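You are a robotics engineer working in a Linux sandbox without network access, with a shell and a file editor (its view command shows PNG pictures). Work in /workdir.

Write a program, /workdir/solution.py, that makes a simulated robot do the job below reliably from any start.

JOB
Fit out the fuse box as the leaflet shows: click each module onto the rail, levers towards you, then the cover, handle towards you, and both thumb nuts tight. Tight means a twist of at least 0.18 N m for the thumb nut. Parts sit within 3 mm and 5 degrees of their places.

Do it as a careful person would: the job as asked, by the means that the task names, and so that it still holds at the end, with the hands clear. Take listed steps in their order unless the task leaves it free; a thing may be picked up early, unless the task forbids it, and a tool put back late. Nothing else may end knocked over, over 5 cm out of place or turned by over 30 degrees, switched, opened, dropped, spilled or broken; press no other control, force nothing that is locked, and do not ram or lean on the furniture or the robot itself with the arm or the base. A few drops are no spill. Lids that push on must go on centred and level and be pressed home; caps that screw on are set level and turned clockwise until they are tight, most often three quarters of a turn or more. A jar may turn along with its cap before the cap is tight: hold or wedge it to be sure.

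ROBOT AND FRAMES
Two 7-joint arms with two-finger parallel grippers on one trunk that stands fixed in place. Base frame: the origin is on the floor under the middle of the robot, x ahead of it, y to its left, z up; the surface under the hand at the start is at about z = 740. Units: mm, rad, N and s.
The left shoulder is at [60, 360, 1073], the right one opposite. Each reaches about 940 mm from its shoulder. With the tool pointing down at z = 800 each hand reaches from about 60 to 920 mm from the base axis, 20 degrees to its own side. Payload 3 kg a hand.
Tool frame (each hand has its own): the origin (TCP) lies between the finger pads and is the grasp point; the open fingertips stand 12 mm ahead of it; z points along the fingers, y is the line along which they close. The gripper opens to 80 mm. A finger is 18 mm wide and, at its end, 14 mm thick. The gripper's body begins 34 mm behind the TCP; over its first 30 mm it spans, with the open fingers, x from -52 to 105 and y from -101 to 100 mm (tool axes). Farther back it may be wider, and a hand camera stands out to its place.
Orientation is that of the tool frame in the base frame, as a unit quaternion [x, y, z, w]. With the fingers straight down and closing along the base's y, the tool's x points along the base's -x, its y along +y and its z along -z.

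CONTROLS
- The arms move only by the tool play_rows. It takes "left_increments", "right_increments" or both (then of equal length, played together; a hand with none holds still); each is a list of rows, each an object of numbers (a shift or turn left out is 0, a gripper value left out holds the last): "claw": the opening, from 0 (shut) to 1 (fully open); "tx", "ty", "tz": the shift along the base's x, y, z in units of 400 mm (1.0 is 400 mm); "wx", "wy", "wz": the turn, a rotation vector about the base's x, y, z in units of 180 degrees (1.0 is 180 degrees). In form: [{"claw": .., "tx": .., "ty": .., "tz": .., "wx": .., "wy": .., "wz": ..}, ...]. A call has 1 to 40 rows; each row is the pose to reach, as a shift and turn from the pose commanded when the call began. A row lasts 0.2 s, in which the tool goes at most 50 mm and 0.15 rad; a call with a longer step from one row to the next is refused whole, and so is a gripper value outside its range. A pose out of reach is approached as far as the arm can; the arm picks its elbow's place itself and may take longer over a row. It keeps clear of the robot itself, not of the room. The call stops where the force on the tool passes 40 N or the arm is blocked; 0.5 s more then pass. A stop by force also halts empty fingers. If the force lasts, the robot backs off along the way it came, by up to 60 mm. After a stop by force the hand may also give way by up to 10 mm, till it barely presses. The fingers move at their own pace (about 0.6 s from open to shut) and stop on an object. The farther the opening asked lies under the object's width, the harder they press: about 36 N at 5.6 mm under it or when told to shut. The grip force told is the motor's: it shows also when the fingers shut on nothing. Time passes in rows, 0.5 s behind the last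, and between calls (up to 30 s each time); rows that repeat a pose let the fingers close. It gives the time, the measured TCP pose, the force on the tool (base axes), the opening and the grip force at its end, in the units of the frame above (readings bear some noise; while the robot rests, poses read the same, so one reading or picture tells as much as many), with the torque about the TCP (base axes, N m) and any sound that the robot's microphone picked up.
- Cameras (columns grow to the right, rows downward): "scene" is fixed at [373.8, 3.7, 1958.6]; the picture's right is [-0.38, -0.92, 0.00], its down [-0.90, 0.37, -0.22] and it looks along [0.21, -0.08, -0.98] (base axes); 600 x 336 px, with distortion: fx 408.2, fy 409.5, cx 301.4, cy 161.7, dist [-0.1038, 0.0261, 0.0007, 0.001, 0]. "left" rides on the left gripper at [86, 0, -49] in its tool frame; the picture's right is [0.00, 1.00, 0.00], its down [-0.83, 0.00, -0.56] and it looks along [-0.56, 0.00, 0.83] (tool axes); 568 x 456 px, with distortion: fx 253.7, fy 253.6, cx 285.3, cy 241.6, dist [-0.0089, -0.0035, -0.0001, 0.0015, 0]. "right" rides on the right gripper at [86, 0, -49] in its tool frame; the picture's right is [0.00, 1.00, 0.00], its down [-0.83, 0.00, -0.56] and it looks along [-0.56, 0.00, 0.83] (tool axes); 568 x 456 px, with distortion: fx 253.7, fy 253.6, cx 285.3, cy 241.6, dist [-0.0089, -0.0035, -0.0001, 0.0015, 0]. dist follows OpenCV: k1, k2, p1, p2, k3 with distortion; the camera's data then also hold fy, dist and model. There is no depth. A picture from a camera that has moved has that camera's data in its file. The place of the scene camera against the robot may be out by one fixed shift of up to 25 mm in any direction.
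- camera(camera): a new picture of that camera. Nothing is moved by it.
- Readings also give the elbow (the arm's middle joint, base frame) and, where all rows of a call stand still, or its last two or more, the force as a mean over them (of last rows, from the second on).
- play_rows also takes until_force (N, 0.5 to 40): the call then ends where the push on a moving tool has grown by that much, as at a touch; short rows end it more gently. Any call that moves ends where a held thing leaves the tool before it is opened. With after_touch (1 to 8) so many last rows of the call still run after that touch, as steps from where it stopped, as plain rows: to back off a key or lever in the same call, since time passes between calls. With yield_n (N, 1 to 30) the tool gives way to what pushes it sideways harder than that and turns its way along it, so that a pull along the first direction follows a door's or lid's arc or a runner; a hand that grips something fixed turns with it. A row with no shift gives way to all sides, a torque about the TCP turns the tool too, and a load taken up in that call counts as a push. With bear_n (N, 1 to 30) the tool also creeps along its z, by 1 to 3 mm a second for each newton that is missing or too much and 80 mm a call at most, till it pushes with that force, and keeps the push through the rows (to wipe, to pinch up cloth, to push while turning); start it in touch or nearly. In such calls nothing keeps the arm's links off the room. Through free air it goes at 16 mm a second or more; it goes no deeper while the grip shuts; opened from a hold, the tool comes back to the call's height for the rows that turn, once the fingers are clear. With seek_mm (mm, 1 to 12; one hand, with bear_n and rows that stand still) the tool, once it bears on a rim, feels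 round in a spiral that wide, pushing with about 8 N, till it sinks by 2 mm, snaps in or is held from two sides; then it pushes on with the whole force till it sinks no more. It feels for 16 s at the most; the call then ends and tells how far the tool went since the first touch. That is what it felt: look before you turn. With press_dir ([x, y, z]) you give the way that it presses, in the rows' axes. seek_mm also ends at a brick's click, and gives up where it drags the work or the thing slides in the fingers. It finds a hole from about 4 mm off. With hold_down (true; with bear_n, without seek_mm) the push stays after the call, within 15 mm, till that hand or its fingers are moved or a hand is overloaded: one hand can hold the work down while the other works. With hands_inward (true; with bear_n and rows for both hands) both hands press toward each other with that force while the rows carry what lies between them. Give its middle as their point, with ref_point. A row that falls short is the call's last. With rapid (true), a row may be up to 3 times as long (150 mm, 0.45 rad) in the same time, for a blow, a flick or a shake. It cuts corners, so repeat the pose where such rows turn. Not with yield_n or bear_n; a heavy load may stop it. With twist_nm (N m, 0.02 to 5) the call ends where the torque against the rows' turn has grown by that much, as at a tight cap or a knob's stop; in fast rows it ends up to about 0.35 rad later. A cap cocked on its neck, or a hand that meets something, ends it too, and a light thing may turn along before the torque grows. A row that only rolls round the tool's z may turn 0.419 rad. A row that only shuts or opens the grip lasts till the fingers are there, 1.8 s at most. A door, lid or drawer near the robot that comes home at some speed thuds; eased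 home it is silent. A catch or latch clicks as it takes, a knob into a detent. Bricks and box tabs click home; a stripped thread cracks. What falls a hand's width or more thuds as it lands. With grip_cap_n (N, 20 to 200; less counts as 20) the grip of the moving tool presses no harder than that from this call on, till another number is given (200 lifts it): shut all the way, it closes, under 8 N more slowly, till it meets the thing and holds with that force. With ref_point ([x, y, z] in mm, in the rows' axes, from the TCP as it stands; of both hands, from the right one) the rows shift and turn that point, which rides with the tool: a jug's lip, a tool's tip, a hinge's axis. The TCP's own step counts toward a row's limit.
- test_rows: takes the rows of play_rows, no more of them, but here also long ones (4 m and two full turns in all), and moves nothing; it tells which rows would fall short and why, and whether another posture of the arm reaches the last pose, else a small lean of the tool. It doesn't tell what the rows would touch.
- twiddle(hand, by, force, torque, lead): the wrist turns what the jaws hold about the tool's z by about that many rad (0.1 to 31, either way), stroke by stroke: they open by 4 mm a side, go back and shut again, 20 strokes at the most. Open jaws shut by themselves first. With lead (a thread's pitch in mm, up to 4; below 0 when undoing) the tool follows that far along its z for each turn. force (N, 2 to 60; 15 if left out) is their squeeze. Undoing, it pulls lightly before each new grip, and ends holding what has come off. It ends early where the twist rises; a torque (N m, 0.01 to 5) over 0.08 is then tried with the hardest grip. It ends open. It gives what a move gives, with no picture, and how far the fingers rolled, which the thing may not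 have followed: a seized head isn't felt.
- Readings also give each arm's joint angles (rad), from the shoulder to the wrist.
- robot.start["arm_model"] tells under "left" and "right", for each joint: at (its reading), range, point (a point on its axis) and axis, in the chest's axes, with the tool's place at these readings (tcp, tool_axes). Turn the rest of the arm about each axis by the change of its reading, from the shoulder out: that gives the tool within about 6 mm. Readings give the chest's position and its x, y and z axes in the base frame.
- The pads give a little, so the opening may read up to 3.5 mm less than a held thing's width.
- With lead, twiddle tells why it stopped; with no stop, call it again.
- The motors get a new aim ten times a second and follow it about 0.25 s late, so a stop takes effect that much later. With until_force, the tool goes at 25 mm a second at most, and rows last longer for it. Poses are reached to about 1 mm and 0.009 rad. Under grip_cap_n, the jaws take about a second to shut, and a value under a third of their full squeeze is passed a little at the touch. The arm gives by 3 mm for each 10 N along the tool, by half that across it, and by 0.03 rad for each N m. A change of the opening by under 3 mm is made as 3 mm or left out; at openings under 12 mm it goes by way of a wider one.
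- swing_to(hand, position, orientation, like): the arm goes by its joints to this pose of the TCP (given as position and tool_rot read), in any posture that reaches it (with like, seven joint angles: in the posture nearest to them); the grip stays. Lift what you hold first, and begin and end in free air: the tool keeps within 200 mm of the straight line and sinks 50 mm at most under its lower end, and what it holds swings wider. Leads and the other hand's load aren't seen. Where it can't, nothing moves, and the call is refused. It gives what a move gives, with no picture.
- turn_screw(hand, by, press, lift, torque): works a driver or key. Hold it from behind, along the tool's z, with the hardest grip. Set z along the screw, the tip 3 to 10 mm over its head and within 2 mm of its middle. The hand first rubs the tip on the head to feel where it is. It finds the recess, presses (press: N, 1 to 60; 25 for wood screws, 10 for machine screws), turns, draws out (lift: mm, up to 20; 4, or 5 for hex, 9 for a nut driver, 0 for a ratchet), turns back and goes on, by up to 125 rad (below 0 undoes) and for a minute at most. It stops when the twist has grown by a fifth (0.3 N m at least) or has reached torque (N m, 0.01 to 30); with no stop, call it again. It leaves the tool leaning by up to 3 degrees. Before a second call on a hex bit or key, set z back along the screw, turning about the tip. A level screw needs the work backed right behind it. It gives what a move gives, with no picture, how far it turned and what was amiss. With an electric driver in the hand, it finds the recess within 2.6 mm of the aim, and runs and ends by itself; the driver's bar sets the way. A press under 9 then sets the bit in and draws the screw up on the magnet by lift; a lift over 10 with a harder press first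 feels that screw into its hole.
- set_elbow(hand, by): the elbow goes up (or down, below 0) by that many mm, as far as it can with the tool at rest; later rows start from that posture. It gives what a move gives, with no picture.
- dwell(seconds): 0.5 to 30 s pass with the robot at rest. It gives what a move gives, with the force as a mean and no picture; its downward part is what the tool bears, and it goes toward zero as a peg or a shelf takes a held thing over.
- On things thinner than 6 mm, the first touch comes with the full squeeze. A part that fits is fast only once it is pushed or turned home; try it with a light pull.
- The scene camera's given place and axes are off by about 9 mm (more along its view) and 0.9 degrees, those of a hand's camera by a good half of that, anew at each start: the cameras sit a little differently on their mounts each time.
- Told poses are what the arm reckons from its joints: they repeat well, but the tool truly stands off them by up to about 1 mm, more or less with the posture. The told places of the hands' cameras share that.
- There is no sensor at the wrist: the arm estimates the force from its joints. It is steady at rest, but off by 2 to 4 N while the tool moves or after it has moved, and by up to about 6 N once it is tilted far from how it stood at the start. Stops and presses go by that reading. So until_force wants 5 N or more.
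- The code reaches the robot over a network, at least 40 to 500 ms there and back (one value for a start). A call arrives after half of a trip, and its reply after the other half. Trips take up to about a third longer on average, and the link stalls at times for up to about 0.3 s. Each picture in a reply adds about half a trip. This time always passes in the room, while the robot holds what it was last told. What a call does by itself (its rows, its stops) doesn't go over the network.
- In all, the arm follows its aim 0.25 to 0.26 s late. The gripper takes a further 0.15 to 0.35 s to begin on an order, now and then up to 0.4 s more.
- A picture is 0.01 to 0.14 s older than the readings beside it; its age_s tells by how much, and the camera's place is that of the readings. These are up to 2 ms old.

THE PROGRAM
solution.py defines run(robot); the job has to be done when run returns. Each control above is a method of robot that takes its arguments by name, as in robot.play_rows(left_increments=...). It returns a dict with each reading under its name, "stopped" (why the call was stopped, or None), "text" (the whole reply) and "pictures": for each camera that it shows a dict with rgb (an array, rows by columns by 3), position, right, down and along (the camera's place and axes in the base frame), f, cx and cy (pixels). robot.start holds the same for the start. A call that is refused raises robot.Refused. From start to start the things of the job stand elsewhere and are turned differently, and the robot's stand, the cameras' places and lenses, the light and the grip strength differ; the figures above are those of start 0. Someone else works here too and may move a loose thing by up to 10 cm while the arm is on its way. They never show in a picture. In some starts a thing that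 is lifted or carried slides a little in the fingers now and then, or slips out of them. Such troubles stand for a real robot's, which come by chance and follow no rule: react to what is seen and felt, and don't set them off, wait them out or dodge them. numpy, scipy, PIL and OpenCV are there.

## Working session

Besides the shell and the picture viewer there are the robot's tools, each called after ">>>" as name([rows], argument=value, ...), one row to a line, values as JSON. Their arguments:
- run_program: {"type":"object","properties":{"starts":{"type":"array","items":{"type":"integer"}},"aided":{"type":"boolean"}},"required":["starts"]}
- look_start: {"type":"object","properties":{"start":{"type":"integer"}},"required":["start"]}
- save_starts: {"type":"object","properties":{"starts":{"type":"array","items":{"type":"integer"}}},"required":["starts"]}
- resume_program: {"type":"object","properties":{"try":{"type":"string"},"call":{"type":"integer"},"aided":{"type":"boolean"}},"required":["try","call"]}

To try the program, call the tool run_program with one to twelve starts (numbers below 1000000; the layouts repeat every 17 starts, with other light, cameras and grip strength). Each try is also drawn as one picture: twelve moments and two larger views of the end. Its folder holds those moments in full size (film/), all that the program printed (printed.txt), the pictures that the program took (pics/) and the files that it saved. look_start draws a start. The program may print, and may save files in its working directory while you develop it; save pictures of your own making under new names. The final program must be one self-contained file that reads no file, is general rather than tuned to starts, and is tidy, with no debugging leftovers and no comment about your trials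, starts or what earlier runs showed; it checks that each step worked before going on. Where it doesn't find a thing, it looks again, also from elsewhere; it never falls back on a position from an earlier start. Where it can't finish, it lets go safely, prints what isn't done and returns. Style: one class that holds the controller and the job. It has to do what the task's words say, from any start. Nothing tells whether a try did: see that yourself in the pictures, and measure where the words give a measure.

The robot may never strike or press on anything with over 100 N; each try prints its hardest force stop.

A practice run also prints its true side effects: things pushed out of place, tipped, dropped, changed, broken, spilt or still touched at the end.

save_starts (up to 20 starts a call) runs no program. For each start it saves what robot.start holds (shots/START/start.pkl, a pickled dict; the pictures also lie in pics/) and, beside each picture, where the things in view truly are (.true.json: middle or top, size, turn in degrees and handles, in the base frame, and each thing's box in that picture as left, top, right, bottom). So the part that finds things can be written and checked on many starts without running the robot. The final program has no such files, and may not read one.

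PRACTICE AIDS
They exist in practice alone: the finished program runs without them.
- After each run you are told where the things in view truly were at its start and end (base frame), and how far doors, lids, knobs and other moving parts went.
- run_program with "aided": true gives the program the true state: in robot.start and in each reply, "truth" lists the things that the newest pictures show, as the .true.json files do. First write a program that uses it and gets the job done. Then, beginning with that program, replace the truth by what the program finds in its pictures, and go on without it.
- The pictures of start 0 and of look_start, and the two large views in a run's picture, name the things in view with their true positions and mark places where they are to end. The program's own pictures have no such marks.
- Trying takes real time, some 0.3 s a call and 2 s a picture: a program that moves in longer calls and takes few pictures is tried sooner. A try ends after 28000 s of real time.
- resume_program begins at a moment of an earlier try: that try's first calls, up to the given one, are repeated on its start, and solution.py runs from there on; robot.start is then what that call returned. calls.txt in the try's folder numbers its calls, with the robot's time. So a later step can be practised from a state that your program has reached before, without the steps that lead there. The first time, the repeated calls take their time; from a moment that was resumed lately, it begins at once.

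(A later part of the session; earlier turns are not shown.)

```bash
cd /workdir; ls; wc -l src/*; cat src/c_job.py
```

```text
dev
mk.sh
mkfinal.sh
pics
runs
shots
solution.py
src
start0
  536 src/a_head.py
  470 src/b_vision.py
  768 src/c_job.py
   34 src/debug.py
 1808 total

    def look(self):
        picture = self.order("camera", camera=self.hand)["pictures"][self.hand]
        view = self.view_of(self.hand, picture, self.readings)
        if DEBUG: dump(self, view)
        return view

    def tour(self, variation):
        """Views of the whole bench from both hands, taken up to this far from the usual stations."""
        views = []
        for hand in sorted(SIDE, key=lambda hand: hand != self.hand):
            self.use(hand)
            for x, y, z, yaw, lean in STATIONS[hand]:
                dx, dy, dz = self.random.uniform(-variation, variation, 3)
                self.travel(pose(x - abs(dx), y + dy, z - abs(dz), yaw, 180 + lean), claw=80)
                views.append(self.look())
        return views

    def note_fitted(self):
        self.where.update({name: self.where["case"] @ HOMES[name] for name in self.fitted})

    def find_case(self, views):
        """Looks for the case as it is now, with all that has been fitted in it; returns whether it is there."""
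        noted = [self.where["case"]] if "case" in self.where else []
        self.where = {name: at for name, at in self.where.items() if name not in ("case", *self.fitted)}
        MODELS["assembly"] = assembly_model(self.fitted) if self.fitted else MODELS["case"]
        if not self.search("assembly", views, noted):
            return False
        self.where["case"] = self.where.pop("assembly")
        self.note_fitted()
        return True

    def identify(self, views, levels):
        """Keeps what still lies where it was noted and searches these views for all the rest:
        first what is large or colourful, then the pockets of the holder, last what is plain."""
        if not self.find_case(views):
            return
        for name in [name for name in self.where if name not in ("case", *self.fitted)]:
            self.search(name, views, [self.where[name]], levels=())
        holder_known = "holder" in self.where
        for name in ("leaflet", "holder", "cover", "purple", "blue", "orange", "yellow", "green", "red"):
            if name not in self.where:
                self.search(name, views, levels=levels if name in HOMES else (0,))
        if not holder_known:
            self.search("holder", views)
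        for heights in ((), levels):
            for name in ("red", "grey", *HOMES):
                if name not in self.where:
                    self.search(name, views, levels=heights)

    def survey(self, needed):
        """Looks the bench over, again and from elsewhere until the needed things are found."""
        for attempt in range(3):
            views = self.tour(30 * attempt)
            first = self.bench is None
            if first:
                self.learn_bench(views)
                if not self.calibrate(views):
                    self.bench, self.mount = None, {}
                    continue
            for levels in ((0,), (6, 20, 35), (50, 68, 85)):
                self.identify(views, levels)
                if first and levels == (0,):
                    self.refine_mounts(views)
                if self.where.keys() >= set(needed):
                    self.unsure = False
                    return True
            if attempt == 0:  # one part may have been taken for another
                self.where = {name: at for name, at in self.where.items() if name in (*self.fitted, "case", "leaflet")}
        return False

    def slides(self, view):
        """Poses to which the held part may have slid and swung along the pads, as the picture's edges suggest."""
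        name, held = self.load.name, inv(self.load.grip)
        ridges, last_pixel = edge_maps(view.image), np.array(view.image.shape[1::-1]) - 1
        shifts = np.mgrid[-12:12.1:1.2, :1, -5:20:1.2].reshape(3, -1).T
        to_camera = inv(self.eye(view)) @ view.tool
        swing = 110 / norm(carry(held, MODELS[name].corners), axis=1).max()
        found = []
        for pitch in swing * np.arange(-13, 14):
            self.where[name] = view.tool @ pose(pitch=pitch) @ held
            edges = self.match_edges(view, name, 2)
            if edges:
                seen = carry(to_camera, carry(pose(pitch=pitch) @ held, edges.points) + shifts[:, None])
                u, v = np.clip(np.rint(project(view.lens, seen)), 0, last_pixel).astype(int).T
                ways = np.rint(np.arctan2(*edges.across.T[::-1]) / np.pi * len(ridges)).astype(int) % len(ridges)
                scores = (ridges[ways[:, None], v, u] - 0.4).sum(0)
                found += [(scores[i], np.r_[shifts[i], pitch / swing]) for i in np.argsort(-scores)[:12]]
        picks = []
        for _, slide in sorted(found, key=lambda each: -each[0]):
            if len(picks) < 10 and all(norm(slide - other) > 3 for other in picks):
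                picks.append(slide)
        return [view.tool @ pose(*slide[:3], pitch=slide[3] * swing) @ held for slide in picks]

    def measure_grip(self, view):
        """Finds how the held part sits in the fingers. A slide has to fit clearly better than none."""
        name, axes = self.load.name, view.tool[:3, :3]
        expected, trials = self.where[name], []
        for count, rough in enumerate([expected, expected, *self.slides(view)]):
            slack = 2 if count else 0.4
            self.where[name] = rough
            self.fit([view], {name: (rough, axes, [slack, 0.4, slack, 0.005, slack / 40, 0.005])}, (5, 3, 2))
            edges = self.match_edges(view, name, 2)
            if edges:
                score = np.sum(np.exp(-edges.miss ** 2) - 0.25) - 5 * np.log1p(misfit(name, expected, self.where[name]))
                trials.append((score, support([edges]), self.where[name]))
        score, edges, self.where[name] = max(trials, key=lambda trial: trial[0], default=(0, 0, expected))
        if DEBUG: print("    grip", name, round(edges, 2), [round(t[0]) for t in trials], offset(inv(view.tool) @ self.where[name], inv(view.tool) @ expected) * [1, 1, 1, 57, 57, 57])
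        if edges < 0.35:
            self.where[name] = expected
            raise Setback(f"the {name} isn't seen in the fingers")
        self.load.grip = inv(self.where[name]) @ view.tool

    def measure_case(self, view):
        """Finds the case, by its own edges and those of the modules on its rail, as this very view shows it."""
        expected = self.where["case"]
        prior = levelled(nudged(expected, (TABLE - expected[2, 3]) * UP)), np.eye(3), [1, 1, 0.5, 0.001, 0.001, 0.004]
        pieces = {"case": np.eye(4), **{name: HOMES[name] for name in self.fitted if name in MODULES}}
        for span in (4, 3, 2):
            matches = [m for name in pieces for m in [self.match_edges(view, name, span)] if m]
            for m in matches:
                m.name, m.points = "case", carry(pieces[m.name], m.points)
            self.adjust(matches, {"case": prior}, span / 4)
            self.note_fitted()
        if DEBUG: print("    case", round(support(matches), 2), sum(m.bold.sum() for m in matches), self.where["case"][:3, 3], round(heading(self.where["case"][:3, 0]), 2))
        if support(matches) < (0.3 if "cover" in self.fitted else 0.5):
            self.where["case"] = expected
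            self.note_fitted()
            raise Setback("the case isn't where it was")

    # ------------------------------------------------------------------------- moving

    def order(self, control, **arguments):
        """Calls one of the robot's controls and keeps its readings. A refusal counts as a stop."""
        try:
            reply = getattr(self.robot, control)(**arguments)
        except self.robot.Refused as refusal:
            reply = {**self.robot.dwell(seconds=0.5), "stopped": str(refusal)}
        self.readings = {**self.readings, **reply}
        if self.load:
            self.where[self.load.name] = self.tool() @ inv(self.load.grip)
        return self.readings

    def reading(self, name):
        return np.asarray(self.readings[f"{self.hand}_{name}"], float)

    def tool(self):
        return frame(Rotation.from_quat(self.reading("tool_rot")).as_matrix(), self.reading("position"))

    def rows(self, poses, start, claw=None):
        """The arguments that make the hand at work go from a start through these poses."""
        units = [400] * 3 + [np.pi] * 3
        rows = [dict(zip(("tx", "ty", "tz", "wx", "wy", "wz"), (offset(at, start) / units).tolist())) for at in poses]
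        return {self.hand + "_increments": [row if claw is None else {**row, "claw": claw / 80} for row in rows]}

    def holding(self):
        return -5 < self.reading("grip_width") - self.load.width < 4

    def check_load(self):
        if self.load and not self.holding():
            raise Setback(f"the {self.load.name} has slipped out")

    def check_arrival(self, end, stopped):
        if stopped or norm(offset(self.tool(), end)[:3]) > 20:
            raise Setback(f"the {self.hand} hand didn't get through: {stopped or 'out of reach'}")

    def play(self, poses, claw=None, **options):
        """Takes the tool through these poses, one for each row. Returns why it was stopped, if it was."""
        start = self.tool()
        for first in range(0, len(poses), 40):
            stopped = self.order("play_rows", **self.rows(poses[first:first + 40], start, claw), **options)["stopped"]
            if DEBUG: trace_move(self, poses[min(first + 39, len(poses) - 1)], options)
            self.check_load()
            if stopped:
                return stopped
            start = poses[min(first + 40, len(poses)) - 1]
        return None

    def move(self, *stops, claw=None, step=45):
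        """Goes through free air, straight from stop to stop."""
        stopped = self.play(course([self.tool(), *stops], min(step, 35) if self.load else step, 0.14), claw)
        self.check_arrival(stops[-1], stopped)

    def headroom(self, tool):
        """How far the hand at this pose, and its load, stay from the things known and from the bench's clutter."""
        bodies = [(hand_model(80), tool)]
        if self.load:
            bodies.append((MODELS[self.load.name], tool @ inv(self.load.grip)))
        others = self.others(self.load and self.load.name)
        return min(min(self.room(model, at, others)[0], underside(model, at) - TABLE - 85) for model, at in bodies)

    def swing(self, end, angles, splits=3):
        """Goes by the joints to a pose with these joint angles. Goes in two legs where the robot
        declines to do it in one, and by a higher way where the direct one is close."""
        arm, line = self.arms[self.hand], np.linspace(self.reading("joint angles"), angles, 13)
        tools = linkage(arm, line)[0]
        room = np.array([self.headroom(tool) for tool in tools])
        if room.min() < min(room[0], room[-1], 20) - 5:
            by_way_of = nudged(tools[room.argmin()], 70 * UP - 40 * AHEAD)
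            (there,), (strain,) = solve_arm(arm, by_way_of, line[[room.argmin()]])
            if DEBUG: print("    via", room.round(), by_way_of[:3, 3], strain)
            if splits and np.isfinite(strain):
                self.swing(by_way_of, there, splits - 1)
                return self.swing(end, angles, splits - 1)
            if room.min() < min(room[0], room[-1], 0):
                raise Setback(f"there is no free way for the {self.hand} hand")
        stopped = self.order("swing_to", hand=self.hand, position=end[:3, 3].tolist(), like=angles.tolist(),
                             orientation=Rotation.from_matrix(end[:3, :3]).as_quat().tolist())["stopped"]
        if DEBUG: trace_move(self, end, f"swing {angles} got {self.reading('joint angles')} {stopped or ''}")
        self.check_load()
        if stopped and splits and np.abs(self.reading("joint angles") - line[0]).max() < 0.03:
            self.swing(tools[6], line[6], splits - 1)
            return self.swing(end, angles, splits - 1)
        self.check_arrival(end, stopped)

    def travel(self, *stops, claw=None):
        """Goes up, across and down to the first of these poses, in a posture that leads on to the others."""
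        start, top = self.tool(), raised(stops[0])
        if raised(start)[2, 3] > start[2, 3] + 10 or claw and abs(claw - self.reading("grip_width")) > 2:
            self.play(course([start, raised(start)], 35, 0.14), claw)
        try:
            angles, strain = joints_along(self.arms[self.hand], [top, *stops])
            if np.isfinite(strain):
                self.swing(top, angles)
            if np.isinf(strain) or len(stops) > 1 and not self.within_reach(*stops):
                raise Setback(f"the {self.hand} hand can't reach there")
        except Setback:
            if not self.load or self.holding():
                self.shunned += [(self.hand, at) for at in stops]
            raise
        if top[2, 3] > stops[0][2, 3] + 1:
            self.move(stops[0])

    def feel_to(self, *stops, step=5):
        """Goes slowly from stop to stop, or to a touch on the way; returns how far short it ends."""
        for _ in range(5):
            before = self.tool()
            stopped = self.play(course([before, *stops], step, 0.05), until_force=8)
            short, stops = norm(offset(stops[-1], self.tool())[:3]), stops[-1:]
            if not stopped or short < 1 or norm(offset(self.tool(), before)[:3]) < 1.5:
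                break
        return short

    def jaws(self, opening):
        self.play([self.tool()] * 2, opening)

    def use(self, hand):
        """Makes this the hand at work, after the other one has gone aside."""
        if self.hand not in (None, hand):
            self.park()
        self.hand = hand

    def park(self):
        self.travel(pose(400, 560 * SIDE[self.hand], 1050, pitch=180), claw=80)

    def within_reach(self, *stops):
        """Whether the arm, as it stands, can go straight along these poses."""
        text = self.robot.test_rows(**self.rows(course([self.tool(), *stops], 45, 0.14)[-40:], self.tool()))["text"]
        if DEBUG and "short" in text: print("    test_rows:", [line[:300] for line in text.split("\n") if "short" in line])
        return "fall short" not in text

    # ----------------------------------------------------------------------- planning

    def others(self, name):
        return [other for other in self.where if other != name]

    def loose(self, name):
        return [other for other in self.others(name) if other in HOMES and other not in self.fitted]

    def rest_places(self, name):
        """Poses in which a part could be put down on the bench: away from other things, and well within reach."""
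        spots = np.mgrid[330:720:30, -520:521:40, TABLE:TABLE + 1].reshape(3, -1).T
        room = np.full(len(spots), 140.0)
        for other in self.others(name):
            local = carry(inv(self.where[other]), spots)
            outside = local - np.clip(local, *MODELS[other].bounds)
< truncated lines 292-481 >
...rth=3)
        if misfit(name, place, planned @ inv(self.load.grip)) > 6 and underside(fingers, at) < TABLE:
            return
        self.feel_to(nudged(at, 25 * UP), nudged(at, -12 * UP), step=2.5)
        if self.tool()[2, 3] > at[2, 3] + 6:
            self.shunned.append((self.hand, at))
            raise Setback(f"something is in the way where the {name} was to stand")
        self.let_go()
        self.where[name] = place

    def lay_down(self):
        """Lowers the held part, just as it hangs, onto a free spot of the bench."""
        name = self.load.name
        spot = max((middle(name, at) for at in self.rest_places(name)), key=lambda spot: spot[1] * SIDE[self.hand] > 0)
        self.travel(nudged(raised(self.tool()), (spot - middle(name, self.where[name])) * [1, 1, 0]))
        self.feel_to(nudged(self.tool(), (TABLE - self.tool()[2, 3]) * UP))
        self.let_go()
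        self.unsure = True

    def drag(self, name):
        """Slides a part under the fingertips towards where it can be taken. Returns whether there was a way to try."""
        for hand, tool, shifts in self.drags(name)[:12]:
            stops = [raised(tool), tool, *shifted(tool, shifts)]
            if np.isinf(joints_along(self.arms[hand], stops)[1]):
                continue
            self.use(hand)
            if DEBUG: print("  drag", name, hand, tool[:3, 3], "lean", lean_of(tool), posture(hand, tool), shifts[:, :2].tolist())
            held = inv(self.where[name]) @ tool
            self.travel(*stops, claw=12)
            if self.lies_as_noted(name):
                tool = self.where[name] @ held
                self.move(nudged(tool, 20 * UP), step=30)
                self.feel_to(nudged(tool, -6 * UP), step=2.5)
                path = course(shifted(self.tool(), [0 * UP, *shifts]), 8, 0.1)
                self.play([self.tool()] * 3 + path, bear_n=8, press_dir=[0, 0, -1])
                self.move(nudged(self.tool(), 25 * UP), step=8)
                self.move(raised(self.tool()), claw=80)
                self.where[name] = nudged(self.where[name], shifts[-1])
                self.lies_as_noted(name)
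            return True
        return False

    # ------------------------------------------------------------------------ fitting

    def aim(self, turn, shift):
        """The tool pose at which the held part stands that far, in the case's axes, from its home."""
        return self.where["case"] @ pose(*shift) @ HOMES[self.load.name] @ turn @ self.load.grip

    def line_up(self, turn, shift):
        """Brings the held part to that offset from its home, measuring it and the case in one picture."""
        for _ in range(3):
            self.move(self.aim(turn, shift), step=15)
            view = self.look()
            self.measure_grip(view)
            self.measure_case(view)
            if misfit(self.load.name, self.where[self.load.name], self.aim(turn, shift) @ inv(self.load.grip)) < 4:
                return

    def has_slid(self):
        """Whether a new picture fails to show the held part where it was last measured."""
        edges = self.match_edges(self.look(), self.load.name, 2)
        if DEBUG: print("    still", edges and round(support([edges]), 2))
        return edges is None or support([edges]) < 0.42

    def press_home(self, seat):
        """Presses the held module down in small steps, holding the hand over its seat. Returns whether it clicked."""
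        strain = np.zeros(6)
        for _ in range(18):
            depth = self.tool()[2, 3] - seat[2, 3]
            target = nudged(seat, (depth - 3) * UP)
            stopped = self.play([target] * 2)
            clicked = "snap" in self.readings["text"]
            if stopped:
                return clicked
            strain += offset(target, self.tool())
            if clicked or depth > 5 and self.reading("force")[2] > 26:
                break
        if DEBUG: print("    pressed", round(self.tool()[2, 3] - seat[2, 3], 2), clicked)
        strain *= np.clip((self.reading("force")[2] + 1) / max(1.6 * -strain[2], 1), 0, 1)  # never so far as to pull
        self.play([nudged(self.tool(), -strain[:3], -strain[3:])] * 2)
        return clicked

    def click_in(self, name, turn):
        """Brings the held module down beside its neighbour, closes up to it and clicks it onto the rail."""
        beside = [MODULES[other][0] - MODULES[name][0] for other in self.fitted]
        aside = 2.5 * (any(-40 < y < 0 for y in beside) - any(0 < y < 40 for y in beside))
        self.travel(self.aim(turn, (0, aside, 90)), self.aim(turn, (0, 0, 0)))
        for attempt, forward in enumerate((0, 0, -0.8, 0.8)):
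            self.line_up(turn, (0, aside, 90))
            free = self.feel_to(self.aim(turn, (0, aside, 82)), self.aim(turn, (0, aside, 14))) < 4
            if free and (attempt > 1 or not self.has_slid()):
                self.move(self.aim(turn, (forward, 0, 12)), self.aim(turn, (forward, 0, 8)), step=3)
                if self.press_home(self.aim(turn, (forward, 0, 0))):
                    return
            self.move(nudged(self.tool(), 12 * UP), step=4)
        raise Setback(f"the {name} doesn't click in")

    def put_on(self, turn):
        """Lowers the held cover over the modules and the studs."""
        self.travel(self.aim(turn, (0, 0, 70)), self.aim(turn, (0, 0, 0)))
        for attempt in range(4):
            self.line_up(turn, (0, 0, 45))
            seat = self.aim(turn, (0, 0, 0))
            if self.feel_to(nudged(seat, 38 * UP), nudged(seat, -3 * UP), step=2.5) > 5:
                self.play([self.tool()] * 10, bear_n=10, **({"seek_mm": 3} if attempt else {"yield_n": 2}))
            if DEBUG: print("    cover depth", round(self.tool()[2, 3] - seat[2, 3], 2))
            if self.tool()[2, 3] - seat[2, 3] < 2:
                self.play([nudged(self.tool(), 0.5 * max(self.reading("force")[2] - 2, 0) * UP)] * 2)
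                return
            self.move(nudged(self.tool(), 20 * UP), step=5)
        raise Setback("the cover doesn't go on")

    def twiddle(self, turn, torque):
        """Turns the nut between the fingers by that many rad; returns why that ended early, if it did."""
        pitch = 1 if turn > 0 else -1
        stopped = self.order("twiddle", hand=self.hand, by=turn, force=15, torque=torque, lead=pitch)["stopped"]
        if DEBUG: trace_move(self, self.tool(), "twiddle")
        if self.reading("grip_width") < self.load.width / 2:
            raise Setback(f"the {self.load.name} is no longer between the fingers")
        return stopped or ""

    def on_stud(self, name):
        """Whether this is a nut that stands on its stud."""
        x, y, z = (inv(self.where["case"] @ HOMES[name]) @ self.where[name])[:3, 3]
        return name in NUTS and np.hypot(x, y) < 4 and -4 < z < 9

    def unscrew(self):
        """Undoes the nut between the fingers until it comes off its stud."""
        for _ in range(9):
            if self.twiddle(-7, 2 * NUT_TORQUE) and self.holding():
                return
        raise Setback(f"the {self.load.name} doesn't come off its stud")

    def run_down(self):
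        """Turns the nut, with the hand upright over it and clear of the cover, until it is tight twice running.
        One that is tight long before it can be down has jammed, and is taken off again."""
        name = self.load.name
        (x, y, height), seat = self.where[name][:3, 3], (self.where["case"] @ HOMES[name])[2, 3]
        tight = False
        for turns in range(14):
            start = self.tool()
            centred = frame(levelled(start)[:3, :3], [x, y, seat + 18.5])
            poses = [start, *course([start, centred], 10, 0.1), centred]
            self.order("play_rows", **self.rows(poses, start, self.load.opening))
            was_tight, tight = tight, "torque asked for" in self.twiddle(7, NUT_TORQUE)
            if tight and turns < height - seat - 4:
                self.unscrew()
                raise Setback(f"the {name} had jammed")
            if tight and was_tight:
                return
        raise Setback(f"the {name} doesn't get tight")

    def start_thread(self, name, turn):
        """Sets the held nut on its stud, feeling round for it if need be, and gives it a first small turn."""
        self.travel(self.aim(turn, (0, 0, 45)), self.aim(turn, (0, 0, 0)))
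        for _ in range(4):
            self.line_up(turn, (0, 0, 22))
            seat = self.aim(turn, (0, 0, 0))
            self.feel_to(nudged(seat, 16 * UP), nudged(seat, 3 * UP), step=2)
            self.play([self.tool()] * 6, bear_n=6)
            if DEBUG: print("    nut depth", offset(self.tool(), seat)[:3])
            if self.tool()[2, 3] - seat[2, 3] > 7.3:
                self.play([self.tool()] * 6, bear_n=10, seek_mm=4)
            x, y, height = offset(self.tool(), seat)[:3]
            if DEBUG: print("    nut depth", offset(self.tool(), seat)[:3])
            if np.hypot(x, y) < 6 and 4 < height < 8 or self.holds_fast():
                self.play([self.where[name] @ pose(yaw=-yaw) @ self.load.grip for yaw in range(0, 37, 6)], bear_n=6)
                return
            self.move(nudged(self.tool(), 12 * UP), step=4)
        raise Setback(f"the {name} doesn't go onto its stud")

    def install(self, name, turn):
        """Fits the held part in the way of its kind."""
        if name in MODULES:
            self.click_in(name, turn)
        elif name == "cover":
            self.put_on(turn)
        else:
            if not self.on_stud(name):
                self.start_thread(name, turn)
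            self.run_down()

    def astray(self, name):
        """How far the middle of a part is from where it belongs."""
        return norm(middle(name, self.where[name]) - middle(name, self.where["case"] @ HOMES[name]))

    def inspect(self, name):
        """Lets go of the part just fitted and checks in a picture that it sits in its place."""
        self.let_go()
        view = self.look()
        self.measure_case(view)
        self.where[name] = home = self.where["case"] @ HOMES[name]
        matches = self.fit([view], {name: (home, np.eye(3), [1, 1, 0.5, 0.01, 0.01, 0.01])}, (6, 4, 3, 2))
        if DEBUG: print("    seated", name, matches and np.mean(matches[0].miss < matches[0].allowed).round(2), offset(self.where[name], home) * [1, 1, 1, 57, 57, 57])
        if not matches or np.mean(matches[0].miss < matches[0].allowed) < 0.68 or self.astray(name) > 2.3:
            raise Setback(f"the {name} isn't seen in its place")

    # ------------------------------------------------------------------------ the job

    def back_off(self):
        """After a setback: gets the hand up into free air, with its load if it still has one and that is free."""
        for _ in range(3):
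            try:
                if self.load and not self.holding():
                    self.load = None
                if self.load and self.holds_fast():
                    self.let_go()
                back = self.tool() if self.load else self.tool() @ pose(z=-40)
                return self.move(back, raised(back), step=15)
            except Setback as trouble:
                print(f"Setback: {trouble}.")

    def bring(self, name, only_aside=False):
        """Takes a part home, leg by leg, or only out of the way. Returns whether that is done."""
        direct, setbacks, drags = not only_aside, 0, 0
        installed = False  # a picture shows that a nut is in its place, but not that it is tight
        for _ in range(30):
            if setbacks > 7 or self.readings["time_s"] > TIME_LIMIT:
                break
            try:
                known = not self.unsure and {"case", name} <= set(self.where)
                if not (known or self.load or self.survey(["case", name])):
                    return False
                if not self.load and self.astray(name) < 2.6 and (installed or name not in NUTS):
                    self.fitted.append(name)
                    self.note_fitted()
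                    return True
                leg, installed = self.route(name, direct), False
                if leg is None and self.load:
                    self.lay_down()
                elif leg is None:
                    drags += 1
                    if drags > 6 or not self.drag(name):
                        return False
                elif not self.load:
                    self.use(leg.hand)
                    self.pick(name, leg.grasp)
                elif leg.turn is not None:
                    self.install(name, leg.turn)
                    installed = True
                    self.inspect(name)
                else:
                    self.set_down(leg.place)
                    if only_aside and not self.load:
                        return True
                    direct = direct or not self.load
            except Setback as trouble:
                print(f"Setback: {trouble}.")
                self.back_off()
                self.unsure, setbacks, direct = True, setbacks + 1, not (self.load or only_aside)
        return False

    def fit_part(self, name):
        """Brings a part home; where there is no way to it, clears away loose parts that lie close by."""
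        cleared = set()
        while not self.bring(name):
            self.unsure = True
            if self.load or name not in self.where:
                return False
            gaps = {other: self.room(MODELS[name], self.where[name], [other])[0]
                    for other in self.loose(name) if other not in cleared}
            if min(gaps.values(), default=np.inf) > 80:
                return False
            nearest = min(gaps, key=gaps.get)
            cleared.add(nearest)
            if not self.bring(nearest, only_aside=True) and self.load:
                return False
        return True

    def persist(self, step):
        """Takes a step again after a setback, three times at the most."""
        for _ in range(3):
            try:
                return step()
            except Setback as trouble:
                print(f"Setback: {trouble}.")
                self.back_off()

    def begin(self):
        """Gets the hands out of each other's way and looks for all the parts."""
        for hand in SIDE:
            self.use(hand)
        self.survey(["case", *HOMES])

    def finish(self):
        """Puts down what is still held and takes the hand clear."""
        if self.load:
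            self.lay_down()
        self.park()

    def run(self):
        self.persist(self.begin)
        for name in HOMES:
            if DEBUG: print("==", name, self.readings["time_s"])
            if not (self.fit_part(name) or self.fit_part(name)):
                break
        self.persist(self.finish)
        missing = [name for name in HOMES if name not in self.fitted]
        print(f"Not fitted: {', '.join(missing)}." if missing else "The fuse box is fitted out.")


def run(robot):
    FuseBoxJob(robot).run()
```

```bash
cd /workdir; sed -n 285,485p src/c_job.py
```

```text
                places.append(nudged(at, spot - middle(name, at) * [1, 1, 0] - lowest(name, at) * UP))
        return places

    def clearance(self, name, at, grasp):
        """How much room the other things leave the hand to take or leave a part at this pose."""
        tool, others = at @ grasp.grip, self.others(name)
        top, back, _ = (at[:3, 3] - tool[:3, 3] for at in approach(tool))
        way_in = [top, back + 40 * UP, back, back / 2, 0 * back]
        return min(self.room(hand_model(grasp.opening, berth=3), tool, others, way_in).min(),
                   self.room(hand_model(grasp.width, berth=3), tool, others, np.outer((0, 15, 45), UP)).min())

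    def awkwardness(self, hand, tools):
        """The effort of these tool poses, and more for those that are like one that didn't work out."""
        return effort(hand, tools) + sum(6 * similar(tools, at) for which, at in self.shunned if which == hand)

    def hold_costs(self, places, holds):
        """The tool pose and the cost of each hold (columns) at each place of a part (rows), on a bare bench."""
        hands = np.array([hand for hand, _ in holds])
        openings = np.array([grasp.opening for _, grasp in holds])
        tools = places[:, None] @ np.array([grasp.grip for _, grasp in holds])
        cost = np.tile([grasp.toll + 0.1 * (hand != self.hand) for hand, grasp in holds], (len(places), 1))
        for hand in SIDE:
            cost[:, hands == hand] += self.awkwardness(hand, tools[:, hands == hand])
        for opening in set(openings):
            same = openings == opening
            cost[:, same] += tightness(underside(hand_model(opening, berth=3), tools[:, same]) - TABLE)
        return tools, cost

    def route(self, name, direct):
        """Plans how a part gets home, if need be by way of the bench and the other hand. Returns the
        first leg: the hand, its grasp and the pose to take the part to. None if there is no way."""
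        if self.load and self.on_stud(name):
            return Record(hand=self.hand, grasp=self.load, place=self.where[name], turn=np.eye(4))
        if not self.load and self.room(MODELS[name], self.where[name], self.loose(name), [10 * UP, 30 * UP]).min() < -2:
            return None
        homes = [self.where["case"] @ HOMES[name] @ turn for turn in ALIKE[name]]
        places = np.array([self.where[name], *homes, *self.rest_places(name)])
        is_home = (np.arange(len(places)) > 0) & (np.arange(len(places)) <= len(homes))
        holds = [(self.hand, self.load)] if self.load else []
        holds += itertools.product(SIDE, grasps_of(name))
        hands = np.array([hand for hand, _ in holds])
        tools, cost = self.hold_costs(places, holds)
        cost += norm(places[:, :2, 3] - homes[0][:2, 3], axis=1)[:, None] / 2000
        cost[is_home] += np.where([grasp.final for _, grasp in holds], (lean_of(tools[is_home]) / 10) ** 2, np.inf)
        weighed, tested = set(), set()
        if self.on_stud(name):
            cost[0] += np.where([grasp.final for _, grasp in holds], 0, np.inf)
        if self.load:
            cost[0], cost[0, 0] = np.inf, 0
            weighed, tested = {(0, 0)}, {(0, 0)}
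        for _ in range(3000):
            chain = cheapest_chain(cost, is_home, direct)
            if chain is None or len(tested) > 100:
                break
            fresh = set(chain) - weighed
            for place, hold in fresh:
                if place > len(homes) and self.room(MODELS[name], places[place], self.others(name))[0] < 15:
                    cost[place] = np.inf
                cost[place, hold] += tightness(self.clearance(name, places[place], holds[hold][1]))
            weighed |= fresh
            if fresh:
                continue
            untested = set(chain) - tested
            for place, hold in untested:
                strain = joints_along(self.arms[hands[hold]], approach(tools[place, hold]))[1]
                cost[similar(tools, tools[place, hold]) & (hands == hands[hold])] += min(max(strain - 0.5, 0), 3)
                cost[place, hold] += 0 if np.isfinite(strain) else np.inf
            tested |= untested
            if not untested:
                if DEBUG: trace_plan(self, name, chain, places, holds, tools, cost, (len(weighed), len(tested)))
                place, hold = chain[1]
                return Record(hand=holds[hold][0], grasp=holds[hold][1], place=places[place],
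                              turn=ALIKE[name][place - 1] if is_home[place] else None)
        return None

    def presses(self, name):
        """Hands and tool poses with which the fingertips can press on a part that lies flat, the easiest first."""
        at, fingers = self.where[name], hand_model(12, berth=3)
        tools = [pose(*carry(at, spot), yaw, 180 + lean) @ pose(9 * np.sign(lean), 0, -12)
                 for spot, facing in SPOTS[name] if at[2, :3] @ facing > 0.85
                 for yaw in range(0, 360, 20) for lean in range(-60, 61, 15)]
        ways = [(self.awkwardness(hand, tool), hand, tool) for hand in SIDE for tool in tools]
        ways.sort(key=lambda way: way[0])
        return [(hand, tool) for cost, hand, tool in ways if np.isfinite(cost) and underside(fingers, tool) > TABLE + 3
                and self.room(fingers, tool, self.others(name), np.outer((0, 30, 80, 160), UP)).min() > 2]

    def best_to_take(self, name, shifts, tolls):
        """Which of these shifts, each with its toll, brings a part to where it is easiest to take."""
        places = shifted(self.where[name], shifts)
        holds = list(itertools.product(SIDE, grasps_of(name)))
        cost = self.hold_costs(places, holds)[1] + tolls[:, None]
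        best, least = None, np.inf
        for place, hold in zip(*np.unravel_index(np.argsort(cost, None)[:8000], cost.shape)):
            if cost[place, hold] >= least:
                break
            total = cost[place, hold] + tightness(self.clearance(name, places[place], holds[hold][1]) - 6)
            if total < least:
                best, least = place, total
        return best

    def drags(self, name):
        """Plans a path on which a part slides to where it can be taken. Returns ways to begin it, the
        longest first: the hand, its pose with the fingertips on the part, and the shifts to go through."""
        at, others, presses = self.where[name], self.others(name), self.presses(name)[:40]
        cells = 20.0 * np.mgrid[-13:14, -13:14, :1].reshape(3, -1).T
        gaps = np.array([self.room(MODELS[name], at, [other], cells) for other in others])
        free = (gaps > np.minimum(gaps[:, [len(cells) // 2]], 3) - 0.5).all(0)
        free &= self.on_bench(middle(name, at) + cells, 50)
        free[len(cells) // 2] = True
        cells, room = cells[free], gaps.min(0)[free].clip(0)
        start = norm(cells, axis=1).argmin()
        serves = np.array([np.isfinite(effort(hand, shifted(tool, cells)))
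                           & (self.room(hand_model(12, berth=3), tool, others, cells) > 2) for hand, tool in presses])
        steps = norm(cells[:, None] - cells, axis=2)
        lengths, before = dijkstra(steps * (steps < 30) * (1 + 5 / (room + 2)) * np.where(serves.any(0), 1, 5),
                                   indices=start, return_predecessors=True)
        path = [self.best_to_take(name, cells, np.where(lengths > 0, lengths / 60, np.inf))]
        if path[0] is None:
            return []
        while before[path[0]] != start:
            path.insert(0, before[path[0]])
        ways = [(*press, cells[path[:np.cumprod(serve[path]).sum()]]) for press, serve in zip(presses, serves)]
        return sorted((way for way in ways if len(way[2])), key=lambda way: -len(way[2]))

    # ----------------------------------------------------------------------- handling

    def lies_as_noted(self, name):
        """Looks at a part from where the hand is and notes its pose anew; returns whether that is about the same."""
        noted = self.where[name]
        if not self.search(name, [self.look()], [noted], middle(name, noted), {0, round(lowest(name, noted) - TABLE)}):
            raise Setback(f"the {name} isn't where it was")
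        turns = ALIKE["blank" if name in MODULES and slant(noted[:3, 2]) > 45 else name]  # a lever may be out of sight
        self.where[name] = min((self.where[name] @ turn for turn in turns), key=lambda at: misfit(name, noted, at))
        moved = misfit(name, noted, self.where[name])
        self.unsure |= moved > 25
        return moved < 8

    def pick(self, name, grasp):
        """Closes in on a part, looking twice, grips it and, unless it is on a stud, lifts it.
        Leaves it alone if it doesn't lie as planned."""
        self.travel(*approach(self.where[name] @ grasp.grip), claw=grasp.opening)
        self.shunned.append((self.hand, self.where[name] @ grasp.grip))  # until the part is in the fingers
        if not self.lies_as_noted(name):
            return
        self.move(self.where[name] @ grasp.grip @ pose(z=-45), step=30)
        if not self.lies_as_noted(name):
            return
        at = self.where[name] @ grasp.grip
        if self.feel_to(at @ pose(z=-35), at) > 3:
            raise Setback(f"something is in the way of the {name}")
        self.jaws(0)
        x, _, z, _, pitch, _ = offset(inv(at) @ self.tool(), np.eye(4))
        self.load = Record(**{**vars(grasp), "name": name, "grip": grasp.grip @ pose(x, 0, z, pitch=np.degrees(pitch))})
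        if not self.holding():
            raise Setback(f"the fingers have missed the {name}")
        self.shunned.pop()
        if not self.on_stud(name):
            self.play(course([self.tool(), nudged(self.tool(), 30 * UP)], 8, 0.1))
            self.move(raised(self.tool()))

    def holds_fast(self):
        """Whether the held part is at its home, or nearly, and withstands a light pull there."""
        if self.astray(self.load.name) > 9:
            return False
        self.play([nudged(self.tool(), height * UP) for height in (2, 4, 6, 6)])
        fast = self.reading("force")[2] < -8
        if fast:
            self.play([nudged(self.tool(), -height * UP) for height in (3, 5, 5)])
        return fast

    def let_go(self):
        """Opens the fingers and draws them back."""
        opening, self.load = self.load.opening, None
        self.jaws(opening)
        self.move(nudged(self.tool() @ pose(z=-45), 8 * UP), step=15)

    def set_down(self, place):
        """Stands the held part on the bench, unless it turns out to sit otherwise in the fingers."""
        name, planned = self.load.name, place @ self.load.grip
        self.travel(nudged(planned, 40 * UP), planned)
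        self.measure_grip(self.look())
        at, fingers = place @ self.load.grip, hand_model(self.load.opening, berth=3)
        if misfit(name, place, planned @ inv(self.load.grip)) > 6 and underside(fingers, at) < TABLE:
            return
        self.feel_to(nudged(at, 25 * UP), nudged(at, -12 * UP), step=2.5)
        if self.tool()[2, 3] > at[2, 3] + 6:
            self.shunned.append((self.hand, at))
            raise Setback(f"something is in the way where the {name} was to stand")
        self.let_go()
        self.where[name] = place

    def lay_down(self):
        """Lowers the held part, just as it hangs, onto a free spot of the bench."""
        name = self.load.name
        spot = max((middle(name, at) for at in self.rest_places(name)), key=lambda spot: spot[1] * SIDE[self.hand] > 0)
        self.travel(nudged(raised(self.tool()), (spot - middle(name, self.where[name])) * [1, 1, 0]))
        self.feel_to(nudged(self.tool(), (TABLE - self.tool()[2, 3]) * UP))
        self.let_go()
        self.unsure = True

    def drag(self, name):
```

```bash
cd /workdir; cat src/debug.py; cat mk.sh mkfinal.sh; cat dev/ed.py; ls runs; cat /tmp/exp2.py
```

```text
DEBUG = 1
TIME_LIMIT = 2400
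import pickle as _pickle, time as _time
np.set_printoptions(precision=2, suppress=True, linewidth=200)
_n = [0]


def dump(job, view):
    _n[0] += 1
    lens = {k: v for k, v in view.lens.items() if k != "rgb"}
    png = cv2.imencode(".png", np.asarray(view.lens["rgb"]))[1]
    state = {k: v for k, v in job.readings.items() if k.startswith(("left", "right", "time"))}
    _pickle.dump(dict(lens=lens, png=png, hand=view.hand, state=state, where=dict(job.where), mount=dict(job.mount), bench=job.bench,
                      bench_colour=job.bench_colour, load=job.load and dict(vars(job.load)), fitted=list(job.fitted), truth=job.readings.get("truth")),
                 open(f"v{_n[0]:03d}.pkl", "wb"))
    print(f"  [v{_n[0]:03d}]", view.hand, view.tool[:3, 3], "t", job.readings["time_s"], "cpu", round(_time.process_time()))


def trace_move(job, target, options):
    r = job.readings
    extra = [l[:160] for l in r["text"].split("\n") if not l.startswith(("left_", "right_", "chest", "time_s", "truth", "stops so far", "left joints", "right joints"))]
    miss = offset(job.tool(), target) * [1, 1, 1, 57.3, 57.3, 57.3]
    print("      >", job.hand[0], target[:3, 3].round(1), "miss", miss.round(1), "F", job.reading("force"), "w", job.reading("grip_width"), options or "", *extra)


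def trace_plan(job, name, chain, places, holds, tools, cost, count):
    print("  plan", name, "weighed", count, "cpu", round(_time.process_time()))
    for place, hold in chain:
        hand, g = holds[hold]
        t = tools[place, hold]
        print("     ", place, hand, "part", places[place][:3, 3].round(), places[place][2, :3].round(1), "grip", g.grip[:3, 3].round(1), "w", g.width, "lean", round(float(lean_of(t))),
              "yaw", round(heading(t[:3, 1]) - 90), "posture", np.round(posture(hand, t)), "cost", round(cost[place, hold], 2))
#!/bin/sh
cd /workdir; cat src/a_head.py src/b_vision.py src/c_job.py src/debug.py "$@" > solution.py; python3 -m py_compile solution.py; rm -rf __pycache__
#!/bin/sh
cd /workdir; cat src/a_head.py src/b_vision.py src/c_job.py | grep -v "if DEBUG" > solution.py; python3 -m py_compile solution.py; rm -rf __pycache__
def sub(path, *pairs):
    s=open('/workdir/src/'+path).read()
    for a,b in pairs:
        assert s.count(a)==1,(s.count(a),a)
        s=s.replace(a,b)
    open('/workdir/src/'+path,'w').write(s)
def method(path, name, new):
    """replace a whole method (or delete it with new='')"""
    s=open('/workdir/src/'+path).read()
    i=s.index(f'    def {name}(')
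    ends=[j for j in (s.find('\n    def ',i), s.find('\n    # ---',i), s.find('\n\ndef ',i)) if j>0]
    j=min(ends) if ends else len(s)
    s=s[:i]+new.strip('\n')+'\n'+s[j:] if new else s[:i]+s[j+1:]
    open('/workdir/src/'+path,'w').write(s)
002_start1
003_start0
004_start7
005_start0
006_start0
007_start0
008_start17
008_start18
008_start19
008_start20
008_start21
008_start22
008_start23
008_start24
008_start25
009_start26
009_start27
009_start28
009_start29
009_start30
009_start31
009_start32
009_start33
010_start27
011_start44
012_start44
013_start51
013_start52
013_start61
013_start66
014_start69
014_start73
014_start80
014_start83
015_start0
016_start100
016_start89
016_start90
016_start97
017_start89
018_start89
019_start106
019_start108
019_start111
019_start116
020_start119
020_start121
020_start122
020_start128
021_start119
021_start121
021_start122
021_start128
022_start25
022_start28
022_start30
022_start7


class Exp(FuseBoxJob):
    done = ()

    def once(self, tag):
        fresh = tag not in self.done
        self.done += (tag,)
        return fresh

    def truth(self, tag):
        self.order("camera", camera=self.hand)
        t = self.readings.get("truth")
        t = t.get("things") if isinstance(t, dict) else t
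        print("  TRUTH", tag, [(x["name"][-4:], x["centre"], x["yaw"], x["tilt"]) for x in t or [] if "nut" in x["name"] or "case" in x["name"]],
              "tool", self.tool()[:3, 3], "j7", self.reading("joint angles")[6])

    def twiddle(self, turn, torque):
        out = super().twiddle(turn, torque)
        self.count = getattr(self, "count", 0) + 1
        if turn < 0 or self.count < 3:
            self.truth("twiddle")
        if self.load.name == "first nut" and self.count == 2 and self.once("abort"):
            raise Setback("TEST abort")
        if self.load.name == "second nut" and self.count == 2 and self.once("jam"):
            return "torque asked for"
        return out

    def feel_to(self, *stops, step=5):
        if step == 2 and self.load.name == "second nut" and self.once("off"):
            stops = [s @ pose(2.2, 1.0) for s in stops]
        return super().feel_to(*stops, step=step)

    def start_thread(self, name, turn):
        super().start_thread(name, turn)
        self.truth("started")
        if name == "first nut":
            print("    FAST", self.holds_fast())
            self.truth("pulled")

    def run_down(self):
        self.count = 0
        super().run_down()
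        self.truth("down")

    def run(self):
        self.persist(self.begin)
        for name in ("cover", *NUTS):
            print("==", name, self.readings["time_s"])
            print(self.fit_part(name))
        self.persist(self.finish)


def run(robot):
    Exp(robot).run()
```

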